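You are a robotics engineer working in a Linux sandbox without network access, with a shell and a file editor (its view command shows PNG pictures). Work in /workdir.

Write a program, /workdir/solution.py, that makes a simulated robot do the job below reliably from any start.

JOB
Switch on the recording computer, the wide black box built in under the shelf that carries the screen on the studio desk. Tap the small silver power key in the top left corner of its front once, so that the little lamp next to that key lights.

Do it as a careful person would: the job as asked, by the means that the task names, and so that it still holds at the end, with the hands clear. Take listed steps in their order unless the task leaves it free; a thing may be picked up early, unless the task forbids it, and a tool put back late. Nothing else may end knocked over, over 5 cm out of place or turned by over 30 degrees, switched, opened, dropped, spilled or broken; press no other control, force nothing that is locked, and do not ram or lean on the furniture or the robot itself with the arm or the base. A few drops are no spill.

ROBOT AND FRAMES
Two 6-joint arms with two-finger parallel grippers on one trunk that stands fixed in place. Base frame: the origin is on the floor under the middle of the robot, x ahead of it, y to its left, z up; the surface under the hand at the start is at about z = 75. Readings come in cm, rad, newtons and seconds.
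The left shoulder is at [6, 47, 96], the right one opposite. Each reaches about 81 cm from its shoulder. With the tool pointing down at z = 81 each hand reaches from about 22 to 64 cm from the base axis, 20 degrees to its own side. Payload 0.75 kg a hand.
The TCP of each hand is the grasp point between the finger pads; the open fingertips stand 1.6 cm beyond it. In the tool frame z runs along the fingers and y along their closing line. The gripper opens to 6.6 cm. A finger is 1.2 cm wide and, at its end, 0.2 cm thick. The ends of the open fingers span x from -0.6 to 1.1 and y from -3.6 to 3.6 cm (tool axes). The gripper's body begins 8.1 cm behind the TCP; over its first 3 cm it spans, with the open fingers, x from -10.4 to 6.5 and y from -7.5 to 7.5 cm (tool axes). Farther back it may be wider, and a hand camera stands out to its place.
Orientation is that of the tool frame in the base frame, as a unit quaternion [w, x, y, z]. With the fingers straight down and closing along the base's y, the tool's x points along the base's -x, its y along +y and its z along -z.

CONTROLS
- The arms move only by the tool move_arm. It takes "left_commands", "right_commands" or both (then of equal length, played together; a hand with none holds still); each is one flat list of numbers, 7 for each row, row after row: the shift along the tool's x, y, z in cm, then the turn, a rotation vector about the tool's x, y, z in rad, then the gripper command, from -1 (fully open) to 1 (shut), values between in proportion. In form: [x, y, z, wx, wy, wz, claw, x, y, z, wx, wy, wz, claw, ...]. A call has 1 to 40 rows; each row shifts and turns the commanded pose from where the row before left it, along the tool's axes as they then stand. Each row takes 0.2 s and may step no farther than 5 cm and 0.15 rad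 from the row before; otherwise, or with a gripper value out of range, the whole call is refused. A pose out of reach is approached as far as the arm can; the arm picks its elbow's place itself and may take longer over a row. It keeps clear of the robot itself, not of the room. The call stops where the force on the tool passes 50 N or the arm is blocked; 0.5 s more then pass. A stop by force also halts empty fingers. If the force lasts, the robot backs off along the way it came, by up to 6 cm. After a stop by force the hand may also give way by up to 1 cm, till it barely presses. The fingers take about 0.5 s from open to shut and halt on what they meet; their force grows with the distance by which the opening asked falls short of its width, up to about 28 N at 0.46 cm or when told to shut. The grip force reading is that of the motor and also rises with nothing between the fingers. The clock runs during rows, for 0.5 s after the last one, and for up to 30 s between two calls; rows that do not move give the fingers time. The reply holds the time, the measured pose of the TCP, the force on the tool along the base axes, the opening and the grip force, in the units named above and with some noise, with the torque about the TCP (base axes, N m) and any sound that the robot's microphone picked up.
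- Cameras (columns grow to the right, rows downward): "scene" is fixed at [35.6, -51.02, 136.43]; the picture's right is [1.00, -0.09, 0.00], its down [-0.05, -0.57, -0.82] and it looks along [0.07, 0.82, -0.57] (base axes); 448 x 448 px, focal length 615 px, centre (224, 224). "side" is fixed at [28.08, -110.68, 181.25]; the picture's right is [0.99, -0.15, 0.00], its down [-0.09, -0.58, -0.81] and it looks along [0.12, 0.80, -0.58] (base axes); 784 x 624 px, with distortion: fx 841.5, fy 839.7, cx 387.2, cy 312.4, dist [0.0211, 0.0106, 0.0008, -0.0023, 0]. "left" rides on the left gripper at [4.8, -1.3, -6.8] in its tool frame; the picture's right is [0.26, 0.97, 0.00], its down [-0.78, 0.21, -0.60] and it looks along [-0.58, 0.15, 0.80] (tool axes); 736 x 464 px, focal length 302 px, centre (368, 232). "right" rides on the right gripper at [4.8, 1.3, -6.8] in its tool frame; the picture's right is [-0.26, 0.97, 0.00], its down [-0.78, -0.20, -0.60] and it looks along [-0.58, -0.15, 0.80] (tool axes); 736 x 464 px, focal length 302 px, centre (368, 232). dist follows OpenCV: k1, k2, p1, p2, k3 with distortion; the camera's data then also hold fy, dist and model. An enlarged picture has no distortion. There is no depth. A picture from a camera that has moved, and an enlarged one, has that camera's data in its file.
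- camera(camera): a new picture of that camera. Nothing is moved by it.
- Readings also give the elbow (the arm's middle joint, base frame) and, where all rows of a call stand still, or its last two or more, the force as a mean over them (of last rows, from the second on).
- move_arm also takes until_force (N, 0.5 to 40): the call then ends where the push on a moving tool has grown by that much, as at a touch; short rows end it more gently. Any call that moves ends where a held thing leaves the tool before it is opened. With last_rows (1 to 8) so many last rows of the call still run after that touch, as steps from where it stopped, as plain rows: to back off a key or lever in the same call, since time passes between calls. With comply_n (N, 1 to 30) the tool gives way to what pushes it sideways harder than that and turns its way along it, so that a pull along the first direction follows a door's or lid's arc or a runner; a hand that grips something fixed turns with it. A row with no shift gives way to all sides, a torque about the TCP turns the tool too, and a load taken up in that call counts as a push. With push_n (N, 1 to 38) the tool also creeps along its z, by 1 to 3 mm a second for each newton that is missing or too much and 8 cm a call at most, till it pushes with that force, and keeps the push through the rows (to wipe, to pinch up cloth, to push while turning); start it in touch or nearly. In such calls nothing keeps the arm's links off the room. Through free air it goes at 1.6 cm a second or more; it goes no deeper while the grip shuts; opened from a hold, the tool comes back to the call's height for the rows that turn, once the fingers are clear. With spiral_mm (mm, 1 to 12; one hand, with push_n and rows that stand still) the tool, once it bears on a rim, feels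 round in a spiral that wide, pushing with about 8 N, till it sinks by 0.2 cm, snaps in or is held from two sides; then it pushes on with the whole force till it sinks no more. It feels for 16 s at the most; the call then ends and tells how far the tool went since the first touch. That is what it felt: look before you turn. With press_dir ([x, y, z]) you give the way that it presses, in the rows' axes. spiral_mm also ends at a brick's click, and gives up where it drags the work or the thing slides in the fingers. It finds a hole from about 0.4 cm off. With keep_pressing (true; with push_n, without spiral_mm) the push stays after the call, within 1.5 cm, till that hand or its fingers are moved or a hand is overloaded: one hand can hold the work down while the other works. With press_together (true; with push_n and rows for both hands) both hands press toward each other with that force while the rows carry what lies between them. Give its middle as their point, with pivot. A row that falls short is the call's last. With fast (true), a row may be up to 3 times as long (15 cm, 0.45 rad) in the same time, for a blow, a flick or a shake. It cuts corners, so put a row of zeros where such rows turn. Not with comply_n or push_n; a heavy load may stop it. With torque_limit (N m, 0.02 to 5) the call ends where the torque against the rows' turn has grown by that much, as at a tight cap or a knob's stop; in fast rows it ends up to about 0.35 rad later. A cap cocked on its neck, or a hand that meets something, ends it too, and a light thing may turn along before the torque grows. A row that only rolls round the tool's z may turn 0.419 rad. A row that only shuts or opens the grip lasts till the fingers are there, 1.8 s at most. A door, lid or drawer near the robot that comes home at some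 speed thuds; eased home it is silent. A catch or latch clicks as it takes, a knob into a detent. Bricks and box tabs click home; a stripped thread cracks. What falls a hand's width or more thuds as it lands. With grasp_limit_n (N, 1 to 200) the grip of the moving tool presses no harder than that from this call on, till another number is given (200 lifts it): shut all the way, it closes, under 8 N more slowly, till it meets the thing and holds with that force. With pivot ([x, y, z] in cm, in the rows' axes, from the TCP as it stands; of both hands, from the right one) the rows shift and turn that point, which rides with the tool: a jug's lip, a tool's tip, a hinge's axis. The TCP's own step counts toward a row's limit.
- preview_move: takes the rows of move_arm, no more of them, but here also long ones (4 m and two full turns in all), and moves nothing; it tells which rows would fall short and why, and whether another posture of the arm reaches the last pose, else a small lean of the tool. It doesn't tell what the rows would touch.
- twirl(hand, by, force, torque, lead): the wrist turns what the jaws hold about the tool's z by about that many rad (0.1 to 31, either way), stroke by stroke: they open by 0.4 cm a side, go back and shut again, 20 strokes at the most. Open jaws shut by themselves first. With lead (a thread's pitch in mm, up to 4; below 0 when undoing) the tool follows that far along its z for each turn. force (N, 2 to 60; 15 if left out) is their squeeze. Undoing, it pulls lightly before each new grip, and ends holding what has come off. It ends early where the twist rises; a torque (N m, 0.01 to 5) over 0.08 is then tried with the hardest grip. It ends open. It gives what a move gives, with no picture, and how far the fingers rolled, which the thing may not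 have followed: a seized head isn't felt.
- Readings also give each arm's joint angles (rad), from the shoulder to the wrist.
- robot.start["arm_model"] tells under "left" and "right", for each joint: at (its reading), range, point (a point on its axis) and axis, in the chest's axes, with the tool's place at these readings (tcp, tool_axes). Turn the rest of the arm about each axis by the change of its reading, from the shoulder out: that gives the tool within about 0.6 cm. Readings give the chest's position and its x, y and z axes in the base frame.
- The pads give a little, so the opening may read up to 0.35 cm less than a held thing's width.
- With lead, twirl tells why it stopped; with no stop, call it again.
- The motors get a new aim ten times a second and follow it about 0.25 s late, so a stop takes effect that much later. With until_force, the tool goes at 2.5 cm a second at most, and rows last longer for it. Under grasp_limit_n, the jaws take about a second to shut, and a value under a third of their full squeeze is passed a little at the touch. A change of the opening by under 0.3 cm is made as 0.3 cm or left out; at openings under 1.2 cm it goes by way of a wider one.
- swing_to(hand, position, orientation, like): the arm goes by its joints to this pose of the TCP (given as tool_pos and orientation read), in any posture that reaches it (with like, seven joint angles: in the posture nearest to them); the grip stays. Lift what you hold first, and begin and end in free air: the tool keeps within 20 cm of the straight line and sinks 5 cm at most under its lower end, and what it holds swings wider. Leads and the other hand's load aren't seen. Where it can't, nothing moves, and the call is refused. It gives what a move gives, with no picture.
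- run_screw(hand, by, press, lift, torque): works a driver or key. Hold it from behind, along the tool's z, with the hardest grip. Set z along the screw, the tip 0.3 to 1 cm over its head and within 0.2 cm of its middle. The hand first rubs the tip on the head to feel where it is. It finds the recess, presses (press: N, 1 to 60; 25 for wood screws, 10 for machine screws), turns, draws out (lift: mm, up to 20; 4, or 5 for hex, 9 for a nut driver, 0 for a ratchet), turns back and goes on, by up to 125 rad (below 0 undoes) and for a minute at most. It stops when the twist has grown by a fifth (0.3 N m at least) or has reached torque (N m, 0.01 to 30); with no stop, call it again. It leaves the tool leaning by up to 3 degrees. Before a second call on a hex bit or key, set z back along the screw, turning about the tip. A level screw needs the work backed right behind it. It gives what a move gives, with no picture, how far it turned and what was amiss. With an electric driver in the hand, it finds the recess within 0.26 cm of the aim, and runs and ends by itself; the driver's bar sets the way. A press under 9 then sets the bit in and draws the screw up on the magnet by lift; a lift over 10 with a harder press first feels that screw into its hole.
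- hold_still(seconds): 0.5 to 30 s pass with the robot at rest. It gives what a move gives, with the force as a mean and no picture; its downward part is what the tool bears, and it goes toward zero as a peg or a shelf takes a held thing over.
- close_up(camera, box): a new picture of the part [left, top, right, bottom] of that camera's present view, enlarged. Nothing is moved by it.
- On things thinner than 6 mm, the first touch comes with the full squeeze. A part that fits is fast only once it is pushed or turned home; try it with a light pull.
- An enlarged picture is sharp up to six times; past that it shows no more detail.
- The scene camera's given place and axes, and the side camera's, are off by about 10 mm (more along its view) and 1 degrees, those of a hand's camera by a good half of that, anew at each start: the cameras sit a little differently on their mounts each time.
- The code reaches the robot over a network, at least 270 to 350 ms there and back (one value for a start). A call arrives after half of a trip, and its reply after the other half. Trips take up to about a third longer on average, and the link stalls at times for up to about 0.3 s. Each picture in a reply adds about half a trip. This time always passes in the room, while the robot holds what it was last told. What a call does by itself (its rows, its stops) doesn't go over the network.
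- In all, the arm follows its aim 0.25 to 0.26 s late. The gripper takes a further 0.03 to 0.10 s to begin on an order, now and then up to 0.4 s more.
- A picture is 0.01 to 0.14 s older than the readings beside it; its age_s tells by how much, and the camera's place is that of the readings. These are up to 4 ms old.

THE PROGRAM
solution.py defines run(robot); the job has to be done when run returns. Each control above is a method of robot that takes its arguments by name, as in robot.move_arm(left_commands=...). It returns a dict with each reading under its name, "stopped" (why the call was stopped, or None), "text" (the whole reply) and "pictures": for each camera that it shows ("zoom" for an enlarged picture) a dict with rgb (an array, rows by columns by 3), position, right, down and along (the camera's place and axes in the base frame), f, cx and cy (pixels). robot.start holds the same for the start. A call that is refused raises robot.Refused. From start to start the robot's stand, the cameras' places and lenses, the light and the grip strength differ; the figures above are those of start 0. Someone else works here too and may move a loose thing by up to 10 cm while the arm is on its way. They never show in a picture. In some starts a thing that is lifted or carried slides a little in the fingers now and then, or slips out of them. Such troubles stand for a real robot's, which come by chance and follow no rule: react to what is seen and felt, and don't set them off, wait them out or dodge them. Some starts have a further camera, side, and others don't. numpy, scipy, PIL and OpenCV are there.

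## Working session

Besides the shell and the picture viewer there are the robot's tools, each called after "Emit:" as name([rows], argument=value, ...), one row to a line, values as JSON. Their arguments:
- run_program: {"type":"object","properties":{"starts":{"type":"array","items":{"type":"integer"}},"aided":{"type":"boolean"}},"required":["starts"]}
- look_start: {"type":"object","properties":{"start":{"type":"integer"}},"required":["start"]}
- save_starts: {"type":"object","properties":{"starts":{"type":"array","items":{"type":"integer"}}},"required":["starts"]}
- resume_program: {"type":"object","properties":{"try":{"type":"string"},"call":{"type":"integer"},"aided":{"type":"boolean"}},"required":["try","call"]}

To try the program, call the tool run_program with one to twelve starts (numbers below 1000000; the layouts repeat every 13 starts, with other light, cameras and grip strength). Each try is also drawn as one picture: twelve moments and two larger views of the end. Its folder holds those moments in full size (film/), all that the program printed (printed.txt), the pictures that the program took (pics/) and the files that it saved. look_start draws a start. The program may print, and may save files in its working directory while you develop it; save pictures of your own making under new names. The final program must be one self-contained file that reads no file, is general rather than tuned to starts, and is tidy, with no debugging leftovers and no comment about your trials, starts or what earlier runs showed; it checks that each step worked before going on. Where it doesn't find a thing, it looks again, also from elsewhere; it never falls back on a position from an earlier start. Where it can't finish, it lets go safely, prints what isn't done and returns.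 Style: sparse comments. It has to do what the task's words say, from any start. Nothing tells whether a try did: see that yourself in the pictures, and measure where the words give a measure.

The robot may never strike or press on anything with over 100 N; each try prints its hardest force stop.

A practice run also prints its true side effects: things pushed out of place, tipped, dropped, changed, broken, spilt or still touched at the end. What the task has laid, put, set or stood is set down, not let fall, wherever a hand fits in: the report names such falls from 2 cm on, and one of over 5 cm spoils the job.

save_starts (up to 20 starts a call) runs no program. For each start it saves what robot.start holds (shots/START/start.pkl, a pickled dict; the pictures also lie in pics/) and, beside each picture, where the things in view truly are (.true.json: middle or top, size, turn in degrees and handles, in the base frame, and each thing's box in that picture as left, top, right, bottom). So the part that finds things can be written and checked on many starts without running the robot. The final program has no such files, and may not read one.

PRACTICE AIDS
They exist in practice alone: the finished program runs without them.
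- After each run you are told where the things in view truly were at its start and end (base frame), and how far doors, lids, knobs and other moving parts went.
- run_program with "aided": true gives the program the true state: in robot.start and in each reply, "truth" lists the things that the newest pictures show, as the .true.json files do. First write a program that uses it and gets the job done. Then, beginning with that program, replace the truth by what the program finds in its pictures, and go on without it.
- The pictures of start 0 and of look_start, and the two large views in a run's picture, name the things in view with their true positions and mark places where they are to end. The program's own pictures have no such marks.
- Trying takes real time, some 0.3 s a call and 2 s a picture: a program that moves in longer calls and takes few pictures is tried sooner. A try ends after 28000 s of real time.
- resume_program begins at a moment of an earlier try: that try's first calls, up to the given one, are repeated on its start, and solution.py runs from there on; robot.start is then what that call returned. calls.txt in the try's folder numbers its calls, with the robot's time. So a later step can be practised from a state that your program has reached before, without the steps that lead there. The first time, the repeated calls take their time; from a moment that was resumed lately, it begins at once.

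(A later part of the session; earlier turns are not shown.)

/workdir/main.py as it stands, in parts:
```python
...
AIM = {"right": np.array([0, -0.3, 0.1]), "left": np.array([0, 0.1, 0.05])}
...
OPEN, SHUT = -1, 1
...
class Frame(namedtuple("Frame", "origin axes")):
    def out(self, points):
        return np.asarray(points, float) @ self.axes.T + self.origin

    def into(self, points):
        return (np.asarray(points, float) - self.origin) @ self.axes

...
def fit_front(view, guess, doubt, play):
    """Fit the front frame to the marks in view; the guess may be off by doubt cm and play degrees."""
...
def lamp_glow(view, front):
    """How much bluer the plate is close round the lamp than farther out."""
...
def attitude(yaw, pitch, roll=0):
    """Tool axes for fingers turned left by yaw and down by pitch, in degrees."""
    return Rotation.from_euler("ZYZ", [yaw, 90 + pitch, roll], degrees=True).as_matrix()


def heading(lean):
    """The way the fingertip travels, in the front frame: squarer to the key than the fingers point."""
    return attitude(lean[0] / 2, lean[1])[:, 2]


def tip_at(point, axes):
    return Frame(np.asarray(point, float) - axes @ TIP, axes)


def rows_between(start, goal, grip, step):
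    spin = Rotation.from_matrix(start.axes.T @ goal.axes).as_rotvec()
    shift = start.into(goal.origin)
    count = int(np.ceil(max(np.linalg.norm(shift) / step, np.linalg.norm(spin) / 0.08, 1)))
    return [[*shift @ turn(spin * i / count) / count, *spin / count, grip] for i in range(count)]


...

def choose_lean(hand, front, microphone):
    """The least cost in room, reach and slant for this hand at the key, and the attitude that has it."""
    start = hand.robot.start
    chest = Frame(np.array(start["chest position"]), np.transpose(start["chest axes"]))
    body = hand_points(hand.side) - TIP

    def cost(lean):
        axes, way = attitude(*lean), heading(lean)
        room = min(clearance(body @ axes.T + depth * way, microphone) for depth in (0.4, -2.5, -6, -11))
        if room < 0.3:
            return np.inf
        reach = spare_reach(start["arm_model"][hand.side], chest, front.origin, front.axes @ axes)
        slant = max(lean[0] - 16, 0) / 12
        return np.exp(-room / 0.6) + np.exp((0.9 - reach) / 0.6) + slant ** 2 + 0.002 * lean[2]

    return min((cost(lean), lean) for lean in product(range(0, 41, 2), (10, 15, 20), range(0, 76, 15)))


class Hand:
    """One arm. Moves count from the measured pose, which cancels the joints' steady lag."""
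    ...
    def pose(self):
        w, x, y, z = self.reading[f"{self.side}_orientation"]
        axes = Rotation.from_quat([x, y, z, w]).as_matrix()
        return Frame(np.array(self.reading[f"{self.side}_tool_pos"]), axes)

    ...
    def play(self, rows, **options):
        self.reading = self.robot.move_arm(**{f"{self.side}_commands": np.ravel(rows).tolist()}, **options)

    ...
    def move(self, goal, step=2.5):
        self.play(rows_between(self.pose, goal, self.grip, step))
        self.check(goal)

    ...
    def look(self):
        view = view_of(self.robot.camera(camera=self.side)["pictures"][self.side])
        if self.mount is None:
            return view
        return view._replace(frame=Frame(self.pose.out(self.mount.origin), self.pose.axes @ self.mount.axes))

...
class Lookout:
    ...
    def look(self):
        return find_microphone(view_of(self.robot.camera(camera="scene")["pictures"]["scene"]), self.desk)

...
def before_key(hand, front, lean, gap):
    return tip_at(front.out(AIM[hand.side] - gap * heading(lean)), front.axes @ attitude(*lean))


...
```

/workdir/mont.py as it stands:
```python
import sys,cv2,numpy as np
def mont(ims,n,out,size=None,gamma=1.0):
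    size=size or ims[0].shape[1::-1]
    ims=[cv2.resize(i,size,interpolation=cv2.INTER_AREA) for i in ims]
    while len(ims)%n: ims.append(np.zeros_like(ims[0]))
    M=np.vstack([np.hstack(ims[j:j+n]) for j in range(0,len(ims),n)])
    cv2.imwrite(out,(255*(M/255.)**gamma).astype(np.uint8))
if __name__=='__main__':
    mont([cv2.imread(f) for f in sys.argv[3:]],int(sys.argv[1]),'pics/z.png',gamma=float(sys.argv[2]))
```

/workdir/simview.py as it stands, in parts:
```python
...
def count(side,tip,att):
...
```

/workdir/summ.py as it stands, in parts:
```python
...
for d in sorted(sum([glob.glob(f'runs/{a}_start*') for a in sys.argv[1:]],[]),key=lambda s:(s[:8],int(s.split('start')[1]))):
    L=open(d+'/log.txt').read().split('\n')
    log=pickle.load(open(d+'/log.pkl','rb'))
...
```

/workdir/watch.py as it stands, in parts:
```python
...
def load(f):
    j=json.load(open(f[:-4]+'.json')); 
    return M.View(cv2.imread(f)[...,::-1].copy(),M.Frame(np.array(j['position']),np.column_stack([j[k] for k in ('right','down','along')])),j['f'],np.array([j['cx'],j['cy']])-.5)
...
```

View /workdir/runs/013_start207/film.png

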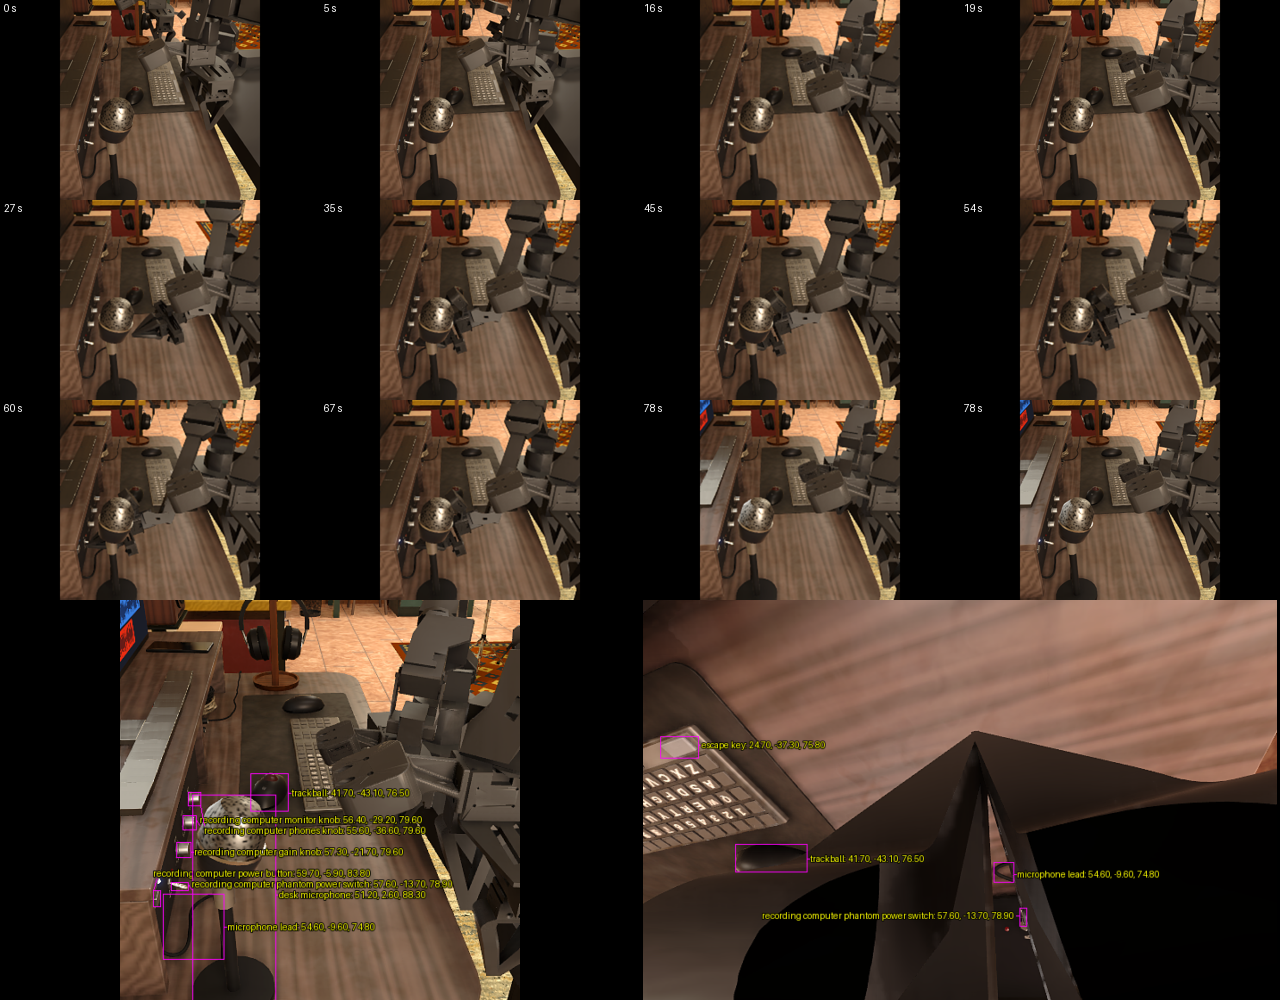

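```bash
cd /workdir && python - <<'E'
import cv2
from mont import mont
d='runs/013_start207/'
ims=[]
for f in ('film/05_35s.png','film/06_45s.png','film/09_67s.png'):
    im=cv2.imread(d+f); print(im.shape); h,w=im.shape[:2]
    ims.append(cv2.resize(im[int(h*.5):int(h*.85),:int(h*.35)],(500,500),interpolation=cv2.INTER_CUBIC))
for f in ('pics/027_right.png','pics/029_right.png','pics/044_right.png'):
    im=cv2.imread(d+f); ims.append(cv2.resize(im[30:280,250:500],(500,500),interpolation=cv2.INTER_CUBIC))
mont(ims,3,'pics/z.png',gamma=.7)
E
```

```text
(400, 640, 3)
(400, 640, 3)
(400, 640, 3)
```

View /workdir/pics/z.png

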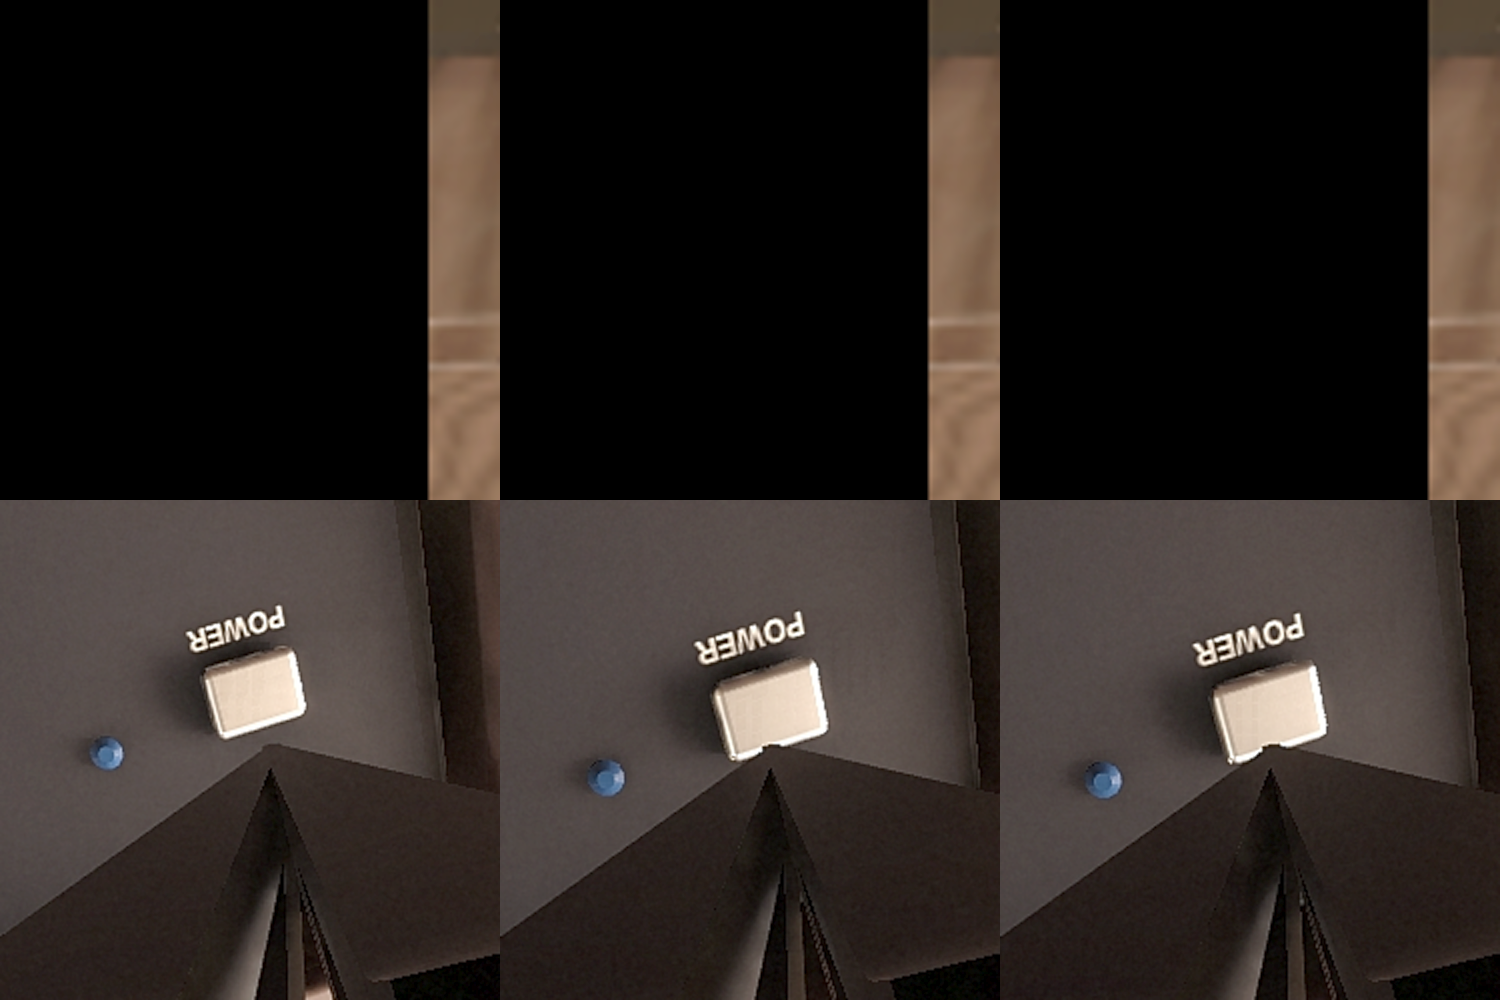

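```bash
cd /workdir && python - <<'E'
import cv2
from mont import mont
d='runs/013_start207/'
ims=[]
for f in ('film/05_35s.png','film/06_45s.png','film/09_67s.png','film/10_78s.png'):
    im=cv2.imread(d+f)
    ims.append(cv2.resize(im[240:330,120:210],(360,360),interpolation=cv2.INTER_CUBIC))
mont(ims,4,'pics/z.png',gamma=.7)
E
cat > mkexp2.py <<'E'
import sys,pickle,numpy as np
run,side,idx,lean,body=sys.argv[1:6]
log=pickle.load(open(f'runs/{run}/log.pkl','rb'))
fr=[r[0] for n,a,r in log if n=='fit_front'][int(idx)]
mo=[r[0] for n,a,r in log if n=='fit_mount'][-1]
open('solution.py','w').write(open('main.py').read()+f'''
def run(robot):
    np.set_printoptions(precision=2, suppress=True, linewidth=200)
    hand = Hand(robot, {side!r}); hand.grip = SHUT
    front = Frame(np.array({fr[0].tolist()}), np.array({fr[1].tolist()}))
    hand.mount = Frame(np.array({mo[0].tolist()}), np.array({mo[1].tolist()}))
    lean = {lean}
    aim, way = front.out(AIM[hand.side]), front.axes @ heading(lean)
    def tell(tag, look=True):
        r = hand.reading
        print(tag, r['clock'], front.into(hand.tip), r[hand.side + '_contact_force'], [l for l in r['text'].split('\\n') if not l.startswith(('left', 'right', 'chest', 'clock'))], round(float(lamp_glow(hand.look(), front)), 2) if look else '')
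'''+open(body).read())
E
cat > /tmp/b.py <<'E'
    deep = tip_at(aim + 1.3 * way, hand.pose.axes)
    press = rows_between(hand.pose, deep, SHUT, 0.13)
    release = rows_between(deep, deep._replace(origin=deep.origin - 4 * way + [0, 0, 1]), SHUT, 1.6)
    hand.play(press, until_force=15); tell('pressed')
    hand.play(release); tell('released')
    hand.reading = robot.hold_still(seconds=3); tell('later')
E
python mkexp2.py 013_start207 right 6 "(16,10,0)" /tmp/b.py
```

```text
(no output)
```

View /workdir/pics/z.png

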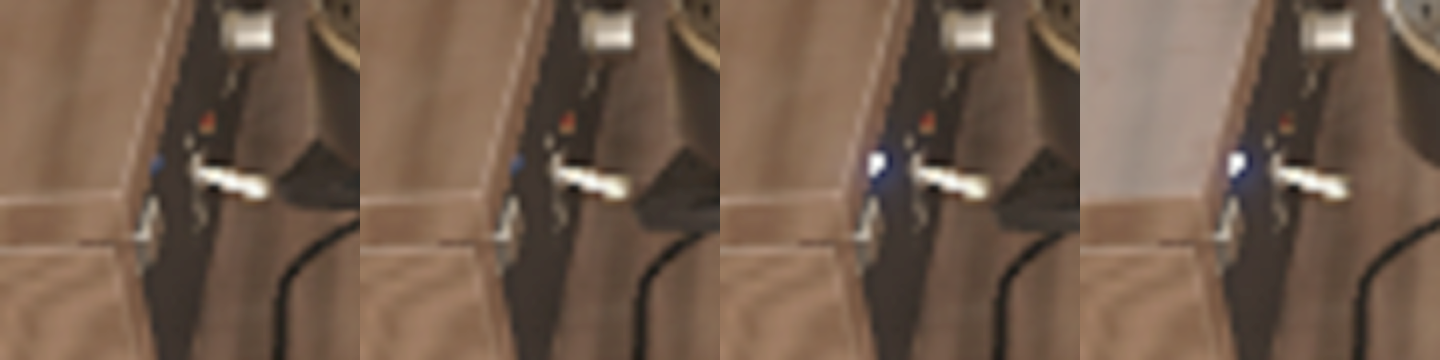

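Emit:
resume_program(try="013_start207", call=26)

```text
start 207: the program ran to its end; ended at 51 s after 6 calls; force stops 0; side effects: none; picture: runs/014_start207/film.png
truly, at the start (base frame, cm): recording computer power button middle [59.7, -5.9, 83.8], slid to -0.0 (shut 0.0, open 0.3); desk microphone middle [51.2, 2.6, 88.3], turned -6.0 degrees; recording computer gain knob middle [57.3, -21.7, 79.6], turned to 0.0 degrees (shut 0.0, open 270.0); recording computer monitor knob middle [56.4, -29.2, 79.6], turned to 135.0 degrees (shut 0.0, open 270.0); recording computer phantom power switch middle [57.6, -13.7, 78.9], turned to -0.0 degrees (shut 0.0, open 50.0); recording computer phones knob middle [55.6, -36.6, 79.6], turned to 135.0 degrees (shut 0.0, open 270.0); escape key middle [24.7, -37.3, 75.8], slid to -0.0 (shut 0.0, open 0.3); microphone lead middle [54.6, -9.6, 74.8]; trackball middle [41.7, -43.1, 76.5], turned -26.0 degrees; wide screen middle [69.7, -39.7, 111.8], turned -96.0 degrees; space bar middle [23.9, -48.3, 75.8], slid to -0.0 (shut 0.0, open 0.3)
truly, at the end (base frame, cm): recording computer power button middle [59.7, -5.9, 83.8], slid to -0.0 (shut 0.0, open 0.3); recording computer phantom power switch middle [57.6, -13.7, 78.9], turned to -0.0 degrees (shut 0.0, open 50.0); microphone lead middle [54.6, -9.6, 74.8]; desk microphone middle [51.2, 2.6, 88.3], turned -6.0 degrees; recording computer gain knob middle [57.3, -21.7, 79.6], turned to 0.0 degrees (shut 0.0, open 270.0); recording computer monitor knob middle [56.4, -29.2, 79.6], turned to 135.0 degrees (shut 0.0, open 270.0); recording computer phones knob middle [55.6, -36.6, 79.6], turned to 135.0 degrees (shut 0.0, open 270.0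); trackball middle [41.7, -43.1, 76.5], turned -26.0 degrees
truly, parts that move: recording computer power button slides from 0 (shut) to 3 (open) mm: -0 at the start, -0 to 2.3 on the way, -0 at the end; recording computer gain knob turns from 0 (shut) to 270 (open) degrees: 0 at the start, 0 to 0 on the way, 0 at the end; recording computer monitor knob turns from 0 (shut) to 270 (open) degrees: 135 at the start, 135 to 135 on the way, 135 at the end; recording computer phantom power switch turns from 0 (shut) to 50 (open) degrees: -0 at the start, -0 to -0 on the way, -0 at the end; recording computer phones knob turns from 0 (shut) to 270 (open) degrees: 135 at the start, 135 to 135 on the way, 135 at the end; escape key slides from 0 (shut) to 3 (open) mm: -0 at the start, -0 to -0 on the way, -0 at the end; space bar slides from 0 (shut) to 3 (open) mm: -0 at the start, -0 to -0 on the way, -0 at the end
pressed 43.9 [ 0.01  0.34 -0.18] [2.5, 4.6, -0.7] ['heard: click', "stopped in row 21 (right hand): the force on the tool changed by as much as was asked; the commanded pose now lies on the row's line, as far along as the tool got"] 0.03
released 45.7 [-3.7  -0.59  0.03] [12.6, 13.2, -11.4] [] 0.01
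later 50.0 [-3.73 -0.63 -0.02] [11.6, 12.1, -11.7] [] 0.01
```

```bash
cd /workdir && cat > /tmp/b.py <<'E'
    deep = tip_at(aim + 1.3 * way, hand.pose.axes)
    press = rows_between(hand.pose, deep, SHUT, 0.13)
    release = rows_between(deep, deep._replace(origin=deep.origin - 4 * way + [0, 0, 1]), SHUT, 1.6)
    hand.play(press[:12]); tell('12')
    for i in range(12, 23):
        hand.play(press[i:i+1]); tell(i + 1)
    hand.play(release); tell('released')
E
python mkexp2.py 013_start207 right 6 "(16,10,0)" /tmp/b.py
```

```text
(no output)
```

Emit:
resume_program(try="013_start207", call=26)

```text
start 207: the program ran to its end; ended at 61 s after 26 calls; force stops 0; side effects: none; picture: runs/015_start207/film.png
truly, at the start (base frame, cm): recording computer power button middle [59.7, -5.9, 83.8], slid to -0.0 (shut 0.0, open 0.3); desk microphone middle [51.2, 2.6, 88.3], turned -6.0 degrees; recording computer gain knob middle [57.3, -21.7, 79.6], turned to 0.0 degrees (shut 0.0, open 270.0); recording computer monitor knob middle [56.4, -29.2, 79.6], turned to 135.0 degrees (shut 0.0, open 270.0); recording computer phantom power switch middle [57.6, -13.7, 78.9], turned to -0.0 degrees (shut 0.0, open 50.0); recording computer phones knob middle [55.6, -36.6, 79.6], turned to 135.0 degrees (shut 0.0, open 270.0); escape key middle [24.7, -37.3, 75.8], slid to -0.0 (shut 0.0, open 0.3); microphone lead middle [54.6, -9.6, 74.8]; trackball middle [41.7, -43.1, 76.5], turned -26.0 degrees; wide screen middle [69.7, -39.7, 111.8], turned -96.0 degrees; space bar middle [23.9, -48.3, 75.8], slid to -0.0 (shut 0.0, open 0.3)
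truly, at the end (base frame, cm): recording computer power button middle [59.7, -5.9, 83.8], slid to -0.0 (shut 0.0, open 0.3); recording computer phantom power switch middle [57.6, -13.7, 78.9], turned to -0.0 degrees (shut 0.0, open 50.0); microphone lead middle [54.6, -9.6, 74.8]; desk microphone middle [51.2, 2.6, 88.3], turned -6.0 degrees; recording computer gain knob middle [57.3, -21.7, 79.6], turned to 0.0 degrees (shut 0.0, open 270.0); recording computer monitor knob middle [56.4, -29.2, 79.6], turned to 135.0 degrees (shut 0.0, open 270.0); recording computer phones knob middle [55.6, -36.6, 79.6], turned to 135.0 degrees (shut 0.0, open 270.0); trackball middle [41.7, -43.1, 76.5], turned -26.0 degrees
truly, parts that move: recording computer power button slides from 0 (shut) to 3 (open) mm: -0 at the start, -0 to 3 on the way, -0 at the end; recording computer gain knob turns from 0 (shut) to 270 (open) degrees: 0 at the start, 0 to 0 on the way, 0 at the end; recording computer monitor knob turns from 0 (shut) to 270 (open) degrees: 135 at the start, 135 to 135 on the way, 135 at the end; recording computer phantom power switch turns from 0 (shut) to 50 (open) degrees: -0 at the start, -0 to -0 on the way, -0 at the end; recording computer phones knob turns from 0 (shut) to 270 (open) degrees: 135 at the start, 135 to 135 on the way, 135 at the end; escape key slides from 0 (shut) to 3 (open) mm: -0 at the start, -0 to -0 on the way, -0 at the end; space bar slides from 0 (shut) to 3 (open) mm: -0 at the start, -0 to -0 on the way, -0 at the end
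12 42.1 [-0.24 -0.29  0.05] [-14.9, -14.1, 8.6] [] 0.03
13 43.6 [-0.18 -0.12  0.04] [-14.5, -13.6, 8.2] [] 0.03
14 45.1 [-0.14 -0.11  0.03] [-15.8, -13.3, 8.5] [] 0.03
15 46.6 [-0.02  0.03 -0.04] [-16.8, -14.9, 8.3] ['heard: click'] 0.56
16 48.2 [ 0.01  0.02 -0.04] [-17.7, -13.1, 8.6] [] 0.55
17 49.8 [ 0.05  0.05 -0.04] [-18.6, -14.0, 8.5] [] 0.55
18 51.2 [ 0.09  0.14 -0.09] [-23.2, -18.5, 9.7] [] 0.55
19 52.8 [ 0.1   0.19 -0.11] [-24.6, -18.0, 10.3] [] 0.55
20 54.2 [ 0.13  0.26 -0.16] [-30.2, -20.2, 12.0] [] 0.54
21 55.8 [ 0.13  0.41 -0.26] [-31.2, -21.6, 12.1] [] 0.54
22 57.2 [ 0.14  0.46 -0.28] [-34.2, -23.1, 13.0] [] 0.53
23 58.7 [ 0.13  0.55 -0.31] [-36.8, -24.3, 13.5] [] 0.54
released 60.6 [-2.47 -0.97 -0.97] [11.9, 12.7, -11.7] [] 0.02
```

```bash
cd /workdir && python - <<'E'
import cv2,glob
from mont import mont
fs=sorted(glob.glob('runs/015_start207/pics/*_right.png'))[-13:]
fs=[fs[i] for i in (0,2,3,6,9,11,12)]+sorted(glob.glob('runs/014_start207/pics/*_right.png'))[-3:-2]
print(fs)
mont([cv2.resize(cv2.imread(f)[80:260,250:470],(374,306),interpolation=cv2.INTER_CUBIC) for f in fs],4,'pics/z.png',gamma=.7)
E
```

```text
['runs/015_start207/pics/035_right.png', 'runs/015_start207/pics/040_right.png', 'runs/015_start207/pics/042_right.png', 'runs/015_start207/pics/049_right.png', 'runs/015_start207/pics/056_right.png', 'runs/015_start207/pics/060_right.png', 'runs/015_start207/pics/063_right.png', 'runs/014_start207/pics/035_right.png']
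```

View /workdir/pics/z.png

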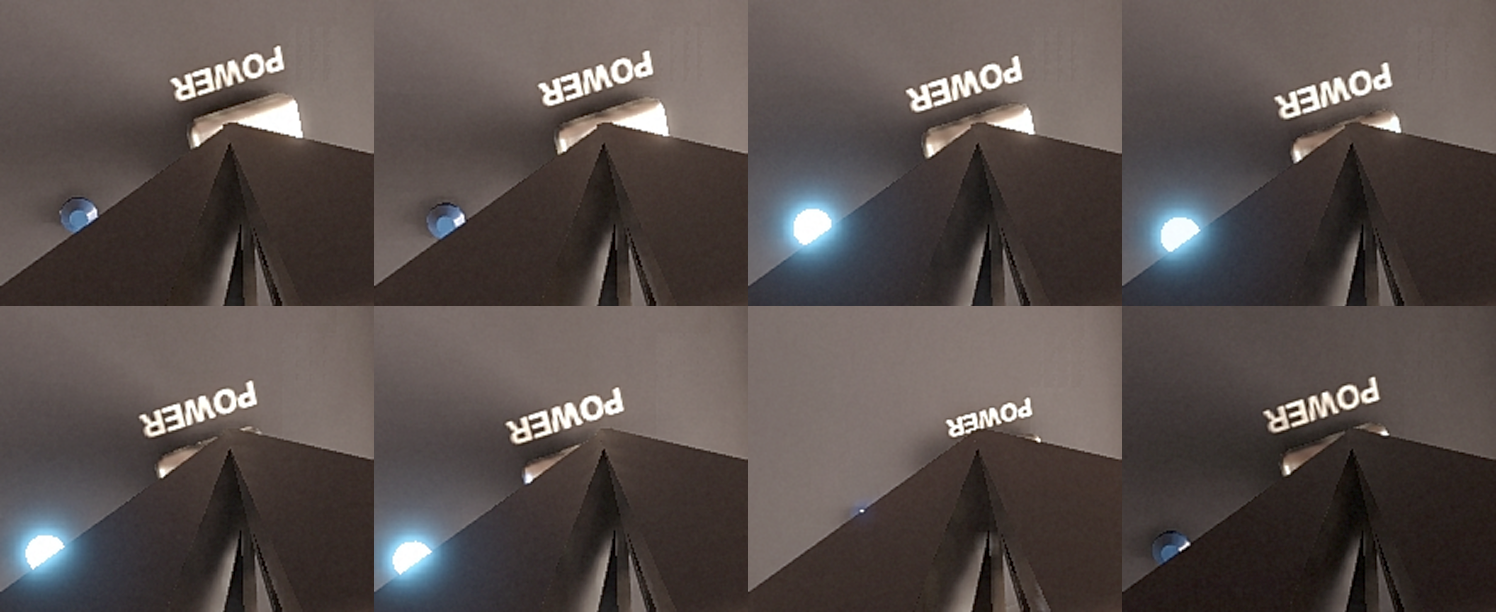

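```bash
cd /workdir && cat > /tmp/b.py <<'E'
    rng = np.random.default_rng(1)
    state = False
    def trial(step, force, depth, first=False):
        nonlocal state
        aim = front.out(AIM[hand.side] + (0 if first else rng.normal(0, [0.05, 0.08, 0.08])))
        if not first:
            for gap in (3.5, 2.5, 1.8):
                hand.move(tip_at(aim - gap * way, front.axes @ attitude(*lean)), 0.8)
        deep = tip_at(aim + depth * way, hand.pose.axes)
        press = rows_between(hand.pose, deep, SHUT, step)
        release = rows_between(deep, deep._replace(origin=deep.origin - 4 * way + [0, 0, 1]), SHUT, 1.6)
        hand.play(press + release, until_force=force, last_rows=len(release))
        t = hand.reading['text']
        row = t.split('touch in row ')[1].split(';')[0] if 'touch in row' in t else '-'
        hand.move(tip_at(aim - 6 * way, hand.pose.axes), 1.5)
        now = lamp_glow(hand.look(), front) > 0.2
        out = f"{row}{'c' * t.count('click')}{'' if now != state else '!'}"
        state = now
        return out
    print(trial(0.13, 15, 1.3, True))
    for case in ((0.13, 15, 1.3), (0.25, 12, 1.1), (0.5, 8, 0.9)):
        print(case, *[trial(*case) for _ in range(20)])
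E
python mkexp2.py 013_start207 right 6 "(16,10,0)" /tmp/b.py
```

```text
(no output)
```

Emit:
resume_program(try="013_start207", call=26)

```text
start 207: the program ran to its end; ended at 678 s after 363 calls; force stops 0; side effects: none; picture: runs/016_start207/film.png
truly, at the start (base frame, cm): recording computer power button middle [59.7, -5.9, 83.8], slid to -0.0 (shut 0.0, open 0.3); desk microphone middle [51.2, 2.6, 88.3], turned -6.0 degrees; recording computer gain knob middle [57.3, -21.7, 79.6], turned to 0.0 degrees (shut 0.0, open 270.0); recording computer monitor knob middle [56.4, -29.2, 79.6], turned to 135.0 degrees (shut 0.0, open 270.0); recording computer phantom power switch middle [57.6, -13.7, 78.9], turned to -0.0 degrees (shut 0.0, open 50.0); recording computer phones knob middle [55.6, -36.6, 79.6], turned to 135.0 degrees (shut 0.0, open 270.0); escape key middle [24.7, -37.3, 75.8], slid to -0.0 (shut 0.0, open 0.3); microphone lead middle [54.6, -9.6, 74.8]; trackball middle [41.7, -43.1, 76.5], turned -26.0 degrees; wide screen middle [69.7, -39.7, 111.8], turned -96.0 degrees; space bar middle [23.9, -48.3, 75.8], slid to -0.0 (shut 0.0, open 0.3)
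truly, at the end (base frame, cm): recording computer power button middle [59.7, -5.9, 83.8], slid to -0.0 (shut 0.0, open 0.3); desk microphone middle [51.2, 2.6, 88.3], turned -6.0 degrees; recording computer phantom power switch middle [57.6, -13.7, 78.9], turned to -0.0 degrees (shut 0.0, open 50.0); microphone lead middle [54.6, -9.6, 74.8]; recording computer gain knob middle [57.3, -21.7, 79.6], turned to 0.0 degrees (shut 0.0, open 270.0); recording computer monitor knob middle [56.4, -29.2, 79.6], turned to 135.0 degrees (shut 0.0, open 270.0); recording computer phones knob middle [55.6, -36.6, 79.6], turned to 135.0 degrees (shut 0.0, open 270.0); trackball middle [41.7, -43.1, 76.5], turned -26.0 degrees
truly, parts that move: recording computer power button slides from 0 (shut) to 3 (open) mm: -0 at the start, -0 to -0 on the way, -0 at the end; recording computer gain knob turns from 0 (shut) to 270 (open) degrees: 0 at the start, 0 to 0 on the way, 0 at the end; recording computer monitor knob turns from 0 (shut) to 270 (open) degrees: 135 at the start, 135 to 135 on the way, 135 at the end; recording computer phantom power switch turns from 0 (shut) to 50 (open) degrees: -0 at the start, -0 to -0 on the way, -0 at the end; recording computer phones knob turns from 0 (shut) to 270 (open) degrees: 135 at the start, 135 to 135 on the way, 135 at the end; escape key slides from 0 (shut) to 3 (open) mm: -0 at the start, -0 to -0 on the way, -0 at the end; space bar slides from 0 (shut) to 3 (open) mm: -0 at the start, -0 to -0 on the way, -0 at the end
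21c!
(0.13, 15, 1.3) 20c 20c 20c 19c! 21c! 20c 21c 23c! 23c 22c 19c 19c 21c! 21c 22c 21c 21c 20c! 20c! 22c
(0.25, 12, 1.1) 11c 13c 12c 11c 12c 11c 11c 12c 11c 11c 11c 12c! 12c! 11c! 11c 11c 11c 11c 12c 11c
(0.5, 8, 0.9) 7c 7c 7c 7c 7cc 7c 7c 7c 7c 7c 7c 7c 7c 7c 7c 7c 7c 7c 7c 7c
```

```bash
cd /workdir && python - <<'E'
s=open('/tmp/b.py').read()
s=s.replace("    print(trial(0.13, 15, 1.3, True))\n","")
s=s.replace("((0.13, 15, 1.3), (0.25, 12, 1.1), (0.5, 8, 0.9))","((0.13, 15, 0.45), (0.13, 15, 0.75), (0.5, 20, 1.3), (0.5, 15, 0.6))")
s=s.replace("        state = now\n","        state = now\n        if t.count('click') > 1: print([l for l in t.split('\\n') if 'click' in l])\n")
open('/tmp/b.py','w').write(s)
E
python mkexp2.py 013_start207 right 6 "(16,10,0)" /tmp/b.py
```

```text
(no output)
```

Emit:
resume_program(try="013_start207", call=26)

```text
start 207: the program ran to its end; ended at 911 s after 480 calls; force stops 0; side effects: none; picture: runs/017_start207/film.png
truly, at the start (base frame, cm): recording computer power button middle [59.7, -5.9, 83.8], slid to -0.0 (shut 0.0, open 0.3); desk microphone middle [51.2, 2.6, 88.3], turned -6.0 degrees; recording computer gain knob middle [57.3, -21.7, 79.6], turned to 0.0 degrees (shut 0.0, open 270.0); recording computer monitor knob middle [56.4, -29.2, 79.6], turned to 135.0 degrees (shut 0.0, open 270.0); recording computer phantom power switch middle [57.6, -13.7, 78.9], turned to -0.0 degrees (shut 0.0, open 50.0); recording computer phones knob middle [55.6, -36.6, 79.6], turned to 135.0 degrees (shut 0.0, open 270.0); escape key middle [24.7, -37.3, 75.8], slid to -0.0 (shut 0.0, open 0.3); microphone lead middle [54.6, -9.6, 74.8]; trackball middle [41.7, -43.1, 76.5], turned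 -26.0 degrees; wide screen middle [69.7, -39.7, 111.8], turned -96.0 degrees; space bar middle [23.9, -48.3, 75.8], slid to -0.0 (shut 0.0, open 0.3)
truly, at the end (base frame, cm): recording computer power button middle [59.7, -5.9, 83.8], slid to -0.0 (shut 0.0, open 0.3); desk microphone middle [51.2, 2.6, 88.3], turned -6.0 degrees; recording computer phantom power switch middle [57.6, -13.7, 78.9], turned to -0.0 degrees (shut 0.0, open 50.0); microphone lead middle [54.6, -9.6, 74.8]; recording computer gain knob middle [57.3, -21.7, 79.6], turned to 0.0 degrees (shut 0.0, open 270.0); recording computer monitor knob middle [56.4, -29.2, 79.6], turned to 135.0 degrees (shut 0.0, open 270.0); recording computer phones knob middle [55.6, -36.6, 79.6], turned to 135.0 degrees (shut 0.0, open 270.0); trackball middle [41.7, -43.1, 76.5], turned -26.0 degrees
truly, parts that move: recording computer power button slides from 0 (shut) to 3 (open) mm: -0 at the start, -0 to -0 on the way, -0 at the end; recording computer gain knob turns from 0 (shut) to 270 (open) degrees: 0 at the start, 0 to 0 on the way, 0 at the end; recording computer monitor knob turns from 0 (shut) to 270 (open) degrees: 135 at the start, 135 to 135 on the way, 135 at the end; recording computer phantom power switch turns from 0 (shut) to 50 (open) degrees: -0 at the start, -0 to -0 on the way, -0 at the end; recording computer phones knob turns from 0 (shut) to 270 (open) degrees: 135 at the start, 135 to 135 on the way, 135 at the end; escape key slides from 0 (shut) to 3 (open) mm: -0 at the start, -0 to -0 on the way, -0 at the end; space bar slides from 0 (shut) to 3 (open) mm: -0 at the start, -0 to -0 on the way, -0 at the end
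(0.13, 15, 0.45) 13! 20c 20c 20c 20c 20c 20c 20c! 20c 20c 20c 19c! 20c! 20c 20c 20c 20c 20c 20c 20c
(0.13, 15, 0.75) 20c 20c! 21c! 23c 21c 21c 22c 21c 22c 20c! 21c! 22c 20c 20c! 20c! 20c 21c 20c 23c 20c!
(0.5, 20, 1.3) 7c! 8c 8c 8c 8c 8c 8c 7c 8c 8c 8c 7c 8c 8c 8c! 8c 8c 8c 8c 8c
(0.5, 15, 0.6) 6c 6c 7c 6c 6c 7c 6c 6c 7c 7c 6c 7c 7c! 7c 6c 7c 7c 6c 7c 7c
```

```bash
cd /workdir && cat > /tmp/head.py <<'E'
    rng = np.random.default_rng(1)
    state = False
    def trial(step, force, depth, dwell=0):
        nonlocal state
        aim = front.out(AIM[hand.side] + rng.normal(0, [0.05, 0.08, 0.08]))
        for gap in (3, 1.8):
            hand.move(tip_at(aim - gap * way, front.axes @ attitude(*lean)), 0.8)
        deep = tip_at(aim + depth * way, hand.pose.axes)
        press = rows_between(hand.pose, deep, SHUT, step) + [[0] * 6 + [1]] * dwell
        release = rows_between(deep, deep._replace(origin=deep.origin - 4 * way + [0, 0, 1]), SHUT, 1.6)
        hand.play(press + release, **(dict(until_force=force, last_rows=len(release)) if force else {}))
        t = hand.reading['text']
        row = t.split('touch in row ')[1].split(';')[0] if 'touch in row' in t else '-'
        if hand.reading['stopped']: print(hand.reading['stopped'])
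        hand.move(tip_at(aim - 6 * way + [0, 0, 0.5], hand.pose.axes), 1.5)
        g = lamp_glow(hand.look(), front)
        now = g > 0.2
        out = f"{row}{'c' * t.count('click')}{'' if now != state else '!'}{'?' if 0.1 < g < 0.4 else ''}"
        if t.count('click') > 1: print([l for l in t.split('\n') if 'click' in l])
        state = now
        return out
    def relean(new, head=None):
        nonlocal lean, way, front
        lean = new
        for gap in (9, 6, 4):
            hand.move(before_key(hand, front, lean, gap), 0.8)
        front, marks = fit_front(hand.look(), front, 1.2, 0.7)
        way = front.axes @ (heading(lean) if head is None else attitude(*head)[:, 2])
        return lean, head, len(marks)
E
cat /tmp/head.py > /tmp/b.py; cat >> /tmp/b.py <<'E'
    for new in ((16, 20, 0), (16, 10, 30), (16, 20, 30), (16, 3, 0), (24, 10, 0)):
        print(relean(new), *[trial(0.13, 15, 0.8) for _ in range(16)])
E
python mkexp2.py 013_start207 right 6 "(16,10,0)" /tmp/b.py
```

```text
(no output)
```

Emit:
resume_program(try="013_start207", call=26)

```text
start 207: the program ran to its end; ended at 965 s after 420 calls; force stops 0; side effects: none; picture: runs/018_start207/film.png
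truly, at the start (base frame, cm): recording computer power button middle [59.7, -5.9, 83.8], slid to -0.0 (shut 0.0, open 0.3); desk microphone middle [51.2, 2.6, 88.3], turned -6.0 degrees; recording computer gain knob middle [57.3, -21.7, 79.6], turned to 0.0 degrees (shut 0.0, open 270.0); recording computer monitor knob middle [56.4, -29.2, 79.6], turned to 135.0 degrees (shut 0.0, open 270.0); recording computer phantom power switch middle [57.6, -13.7, 78.9], turned to -0.0 degrees (shut 0.0, open 50.0); recording computer phones knob middle [55.6, -36.6, 79.6], turned to 135.0 degrees (shut 0.0, open 270.0); escape key middle [24.7, -37.3, 75.8], slid to -0.0 (shut 0.0, open 0.3); microphone lead middle [54.6, -9.6, 74.8]; trackball middle [41.7, -43.1, 76.5], turned -26.0 degrees; wide screen middle [69.7, -39.7, 111.8], turned -96.0 degrees; space bar middle [23.9, -48.3, 75.8], slid to -0.0 (shut 0.0, open 0.3)
truly, at the end (base frame, cm): recording computer power button middle [59.7, -5.9, 83.8], slid to -0.0 (shut 0.0, open 0.3); desk microphone middle [51.2, 2.6, 88.3], turned -6.0 degrees; recording computer phantom power switch middle [57.6, -13.7, 78.9], turned to -0.0 degrees (shut 0.0, open 50.0); microphone lead middle [54.6, -9.6, 74.8]; recording computer gain knob middle [57.3, -21.7, 79.6], turned to 0.0 degrees (shut 0.0, open 270.0); recording computer monitor knob middle [56.4, -29.2, 79.6], turned to 135.0 degrees (shut 0.0, open 270.0); recording computer phones knob middle [55.6, -36.6, 79.6], turned to 135.0 degrees (shut 0.0, open 270.0); trackball middle [41.7, -43.1, 76.5], turned -26.0 degrees
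truly, parts that move: recording computer power button slides from 0 (shut) to 3 (open) mm: -0 at the start, -0 to -0 on the way, -0 at the end; recording computer gain knob turns from 0 (shut) to 270 (open) degrees: 0 at the start, 0 to 0 on the way, 0 at the end; recording computer monitor knob turns from 0 (shut) to 270 (open) degrees: 135 at the start, 135 to 135 on the way, 135 at the end; recording computer phantom power switch turns from 0 (shut) to 50 (open) degrees: -0 at the start, -0 to -0 on the way, -0 at the end; recording computer phones knob turns from 0 (shut) to 270 (open) degrees: 135 at the start, 135 to 135 on the way, 135 at the end; escape key slides from 0 (shut) to 3 (open) mm: -0 at the start, -0 to -0 on the way, -0 at the end; space bar slides from 0 (shut) to 3 (open) mm: -0 at the start, -0 to -0 on the way, -0 at the end
((16, 20, 0), None, 5) 21c 21c 21c 22c 21c 21c 21c 20c 21c 21c 21c 21c 19c 22c 20c 21c
((16, 10, 30), None, 5) 21c 22c 19c 22c 20c! 21c 22c 22c 21c 19c 21c 20c 19c 21c 19c 20c
((16, 20, 30), None, 6) 20c 18c 19c! 19c! 19c 18c 20c 19c! 19c 20c 20c 21c! 21c 21c 22c 18c
((16, 3, 0), None, 4) 22c 22c 20c 21c 22c! 23c! 22c 22c 21c 22c 23c 21c 21c 20c 21c 22c
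((24, 10, 0), None, 4) 21c! 22c! 21c 20c 20c 19c 21c 21c 22c 22c 21c 21c 20c 21c 22c 21c
```

```bash
cd /workdir && cat /tmp/head.py > /tmp/b.py; cat >> /tmp/b.py <<'E'
    print(relean((16, 10, 0)))
    for case in ((1.5, 0, 0.8, 0), (1.5, 0, 0.8, 1), (3, 0, 0.8, 1), (0.95, 0, 0.8, 0)):
        print(case, *[trial(*case) for _ in range(30)])
E
python mkexp2.py 013_start207 right 6 "(16,10,0)" /tmp/b.py
```

```text
(no output)
```

Emit:
resume_program(try="013_start207", call=26)

```text
start 207: the program ran to its end; ended at 906 s after 604 calls; force stops 5, the hardest at 50 N; side effects: none; picture: runs/019_start207/film.png
truly, at the start (base frame, cm): recording computer power button middle [59.7, -5.9, 83.8], slid to -0.0 (shut 0.0, open 0.3); desk microphone middle [51.2, 2.6, 88.3], turned -6.0 degrees; recording computer gain knob middle [57.3, -21.7, 79.6], turned to 0.0 degrees (shut 0.0, open 270.0); recording computer monitor knob middle [56.4, -29.2, 79.6], turned to 135.0 degrees (shut 0.0, open 270.0); recording computer phantom power switch middle [57.6, -13.7, 78.9], turned to -0.0 degrees (shut 0.0, open 50.0); recording computer phones knob middle [55.6, -36.6, 79.6], turned to 135.0 degrees (shut 0.0, open 270.0); escape key middle [24.7, -37.3, 75.8], slid to -0.0 (shut 0.0, open 0.3); microphone lead middle [54.6, -9.6, 74.8]; trackball middle [41.7, -43.1, 76.5], turned -26.0 degrees; wide screen middle [69.7, -39.7, 111.8], turned -96.0 degrees; space bar middle [23.9, -48.3, 75.8], slid to -0.0 (shut 0.0, open 0.3)
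truly, at the end (base frame, cm): recording computer power button middle [59.7, -5.9, 83.8], slid to -0.0 (shut 0.0, open 0.3); desk microphone middle [51.2, 2.6, 88.3], turned -6.0 degrees; recording computer phantom power switch middle [57.6, -13.7, 78.9], turned to -0.0 degrees (shut 0.0, open 50.0); microphone lead middle [54.6, -9.6, 74.8]; recording computer gain knob middle [57.3, -21.7, 79.6], turned to 0.0 degrees (shut 0.0, open 270.0); recording computer monitor knob middle [56.4, -29.2, 79.6], turned to 135.0 degrees (shut 0.0, open 270.0); recording computer phones knob middle [55.6, -36.6, 79.6], turned to 135.0 degrees (shut 0.0, open 270.0); trackball middle [41.7, -43.1, 76.5], turned -26.0 degrees
truly, parts that move: recording computer power button slides from 0 (shut) to 3 (open) mm: -0 at the start, -0 to 2.6 on the way, -0 at the end; recording computer gain knob turns from 0 (shut) to 270 (open) degrees: 0 at the start, 0 to 0 on the way, 0 at the end; recording computer monitor knob turns from 0 (shut) to 270 (open) degrees: 135 at the start, 135 to 135 on the way, 135 at the end; recording computer phantom power switch turns from 0 (shut) to 50 (open) degrees: -0 at the start, -0 to -0 on the way, -0 at the end; recording computer phones knob turns from 0 (shut) to 270 (open) degrees: 135 at the start, 135 to 135 on the way, 135 at the end; escape key slides from 0 (shut) to 3 (open) mm: -0 at the start, -0 to -0 on the way, -0 at the end; space bar slides from 0 (shut) to 3 (open) mm: -0 at the start, -0 to -0 on the way, -0 at the end
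((16, 10, 0), None, 4)
(1.5, 0, 0.8, 0) -c -c -c -c -c -c -c -c -c -c -c -c -c -c -c -c -c -c -c -c -c -c -c -c -c -c -c -c -c -c
stopped in row 4 (right hand): the force on the tool passed its limit at 50 N (the readings are from after the stop); the commanded pose is now the measured one
stopped in row 4 (right hand): the force on the tool passed its limit at 50 N (the readings are from after the stop); the commanded pose is now the measured one
stopped in row 4 (right hand): the force on the tool passed its limit at 50 N (the readings are from after the stop); the commanded pose is now the measured one
stopped in row 5 (right hand): the force on the tool passed its limit at 50 N (the readings are from after the stop); the commanded pose is now the measured one
stopped in row 4 (right hand): the force on the tool passed its limit at 50 N (the readings are from after the stop); the commanded pose is now the measured one
(1.5, 0, 0.8, 1) -c -c -c -c -c -c -c -c -c -c -c -c -c -c -c -c -c -c -c -c -c -c -c -c -c -c -c -c -c -c
(3, 0, 0.8, 1) -c -c -c -c -c -c -c -c -c -c -c -c -c -c -c -c -c -c -c -c -c -c -c -c -c -c -c -c -c -c
(0.95, 0, 0.8, 0) -c -c -c -c -c -c -c -c -c -c -c -c -c -c -c -c -c -c -c -c -c -c -c -c -c -c -c -c -c -c
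```

```bash
cd /workdir && cat > mkexp3.py <<'E'
# experiment for several starts: state is looked up by the tool position at the resume point
import sys,pickle,glob,re,numpy as np
T=[]
for d in sorted(glob.glob('runs/013_start*')):
    log=pickle.load(open(d+'/log.pkl','rb')); L=open(d+'/log.txt').read().split('\n')
    k=[i for i,l in enumerate(L) if 'TAP' in l][0]
    side=L[k].split()[1]; clock=float(L[k-1].split()[2])
    nf=sum(l.startswith('fit_front') for l in L[:k])
    fr=[r[0] for n,a,r in log if n=='fit_front'][nf-1]
    mo=[r[0] for n,a,r in log if n=='fit_mount'][-1]
    lean=eval(re.search(r'\(\d+, \d+, \d+\)',[l for l in L if l.startswith('choose_lean')][-1]).group())
    joints=[float(x) for x in L[k-1].split('] [')[1].split(']')[0].split()]
    call=[int(l.split()[0]) for l in open(d+'/calls.txt') if abs(float(l.split()[1])-clock)<0.31 and 'move' in l]
    print(d,side,lean,call,L[k].split('None')[1])
    T.append((side,joints,lean,[x.tolist() for x in fr],[x.tolist() for x in mo]))
open('solution.py','w').write(open('main_v5.py').read()+f'''
T={T!r}
def run(robot):
    np.set_printoptions(precision=2, suppress=True, linewidth=200)
    side,_,lean,fr,mo=min(T,key=lambda t:np.linalg.norm(np.subtract(robot.start[t[0]+'_joint angles'],t[1])))
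    hand = Hand(robot, side); hand.grip = SHUT
    front = Frame(*map(np.array,fr)); hand.mount = Frame(*map(np.array,mo))
    aim, way = front.out(AIM[hand.side]), front.axes @ heading(lean)
    print(side, lean, front.into(hand.tip))
'''+open(sys.argv[1]).read())
E
cp main.py main_v5.py
python - <<'E'
s=open('/tmp/head.py').read()
s=s.replace("        if hand.reading['stopped']: print(hand.reading['stopped'])\n","        if hand.reading['stopped']: row = 'F' + hand.reading['stopped'].split(' N')[0][-3:].strip()\n")
s=s.replace("aim - 6 * way + [0, 0, 0.5]","aim - (6 if lean[2] < 20 else 10) * way + [0, -(lean[2] > 20) * 2, 0.5]")
s=s.replace("for gap in (3, 1.8):","for gap in (4, 2.5, 1.8):")
open('/tmp/head.py','w').write(s)
E
cat /tmp/head.py > /tmp/b.py; cat >> /tmp/b.py <<'E'
    hand.move(before_key(hand, front, lean, 7), 0.8)
    print(*[f"{d:.1f}:{trial(1.6, 0, d)}" for d in np.arange(-0.1, 1.25, 0.1)])
E
python mkexp3.py /tmp/b.py
```

```text
runs/013_start108 left (2, 10, 60) [28]  ['a touch in row 18; it went on from row 25', 'heard: click']
runs/013_start207 right (16, 10, 0) [26]  ['a touch in row 21; it went on from row 25', 'heard: click']
runs/013_start208 right (18, 15, 15) [26]  ['a touch in row 18; it went on from row 25', 'heard: click']
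runs/013_start209 right (16, 10, 0) [26]  ['a touch in row 19; it went on from row 25', 'heard: click']
runs/013_start211 left (4, 10, 60) [26]  ['a touch in row 17; it went on from row 25', 'heard: click']
runs/013_start212 left (0, 10, 60) [26]  ['a touch in row 19; it went on from row 25', 'heard: click']
runs/013_start213 left (8, 10, 60) [26]  ['a touch in row 18; it went on from row 25', 'heard: click']
runs/013_start214 right (18, 10, 0) [26]  ['a touch in row 18; it went on from row 25', 'heard: click']
runs/013_start216 right (18, 10, 0) [26]  ['a touch in row 17; it went on from row 25', 'heard: click']
runs/013_start217 left (8, 10, 60) [26]  ['a touch in row 20; it went on from row 26', 'heard: click']
```

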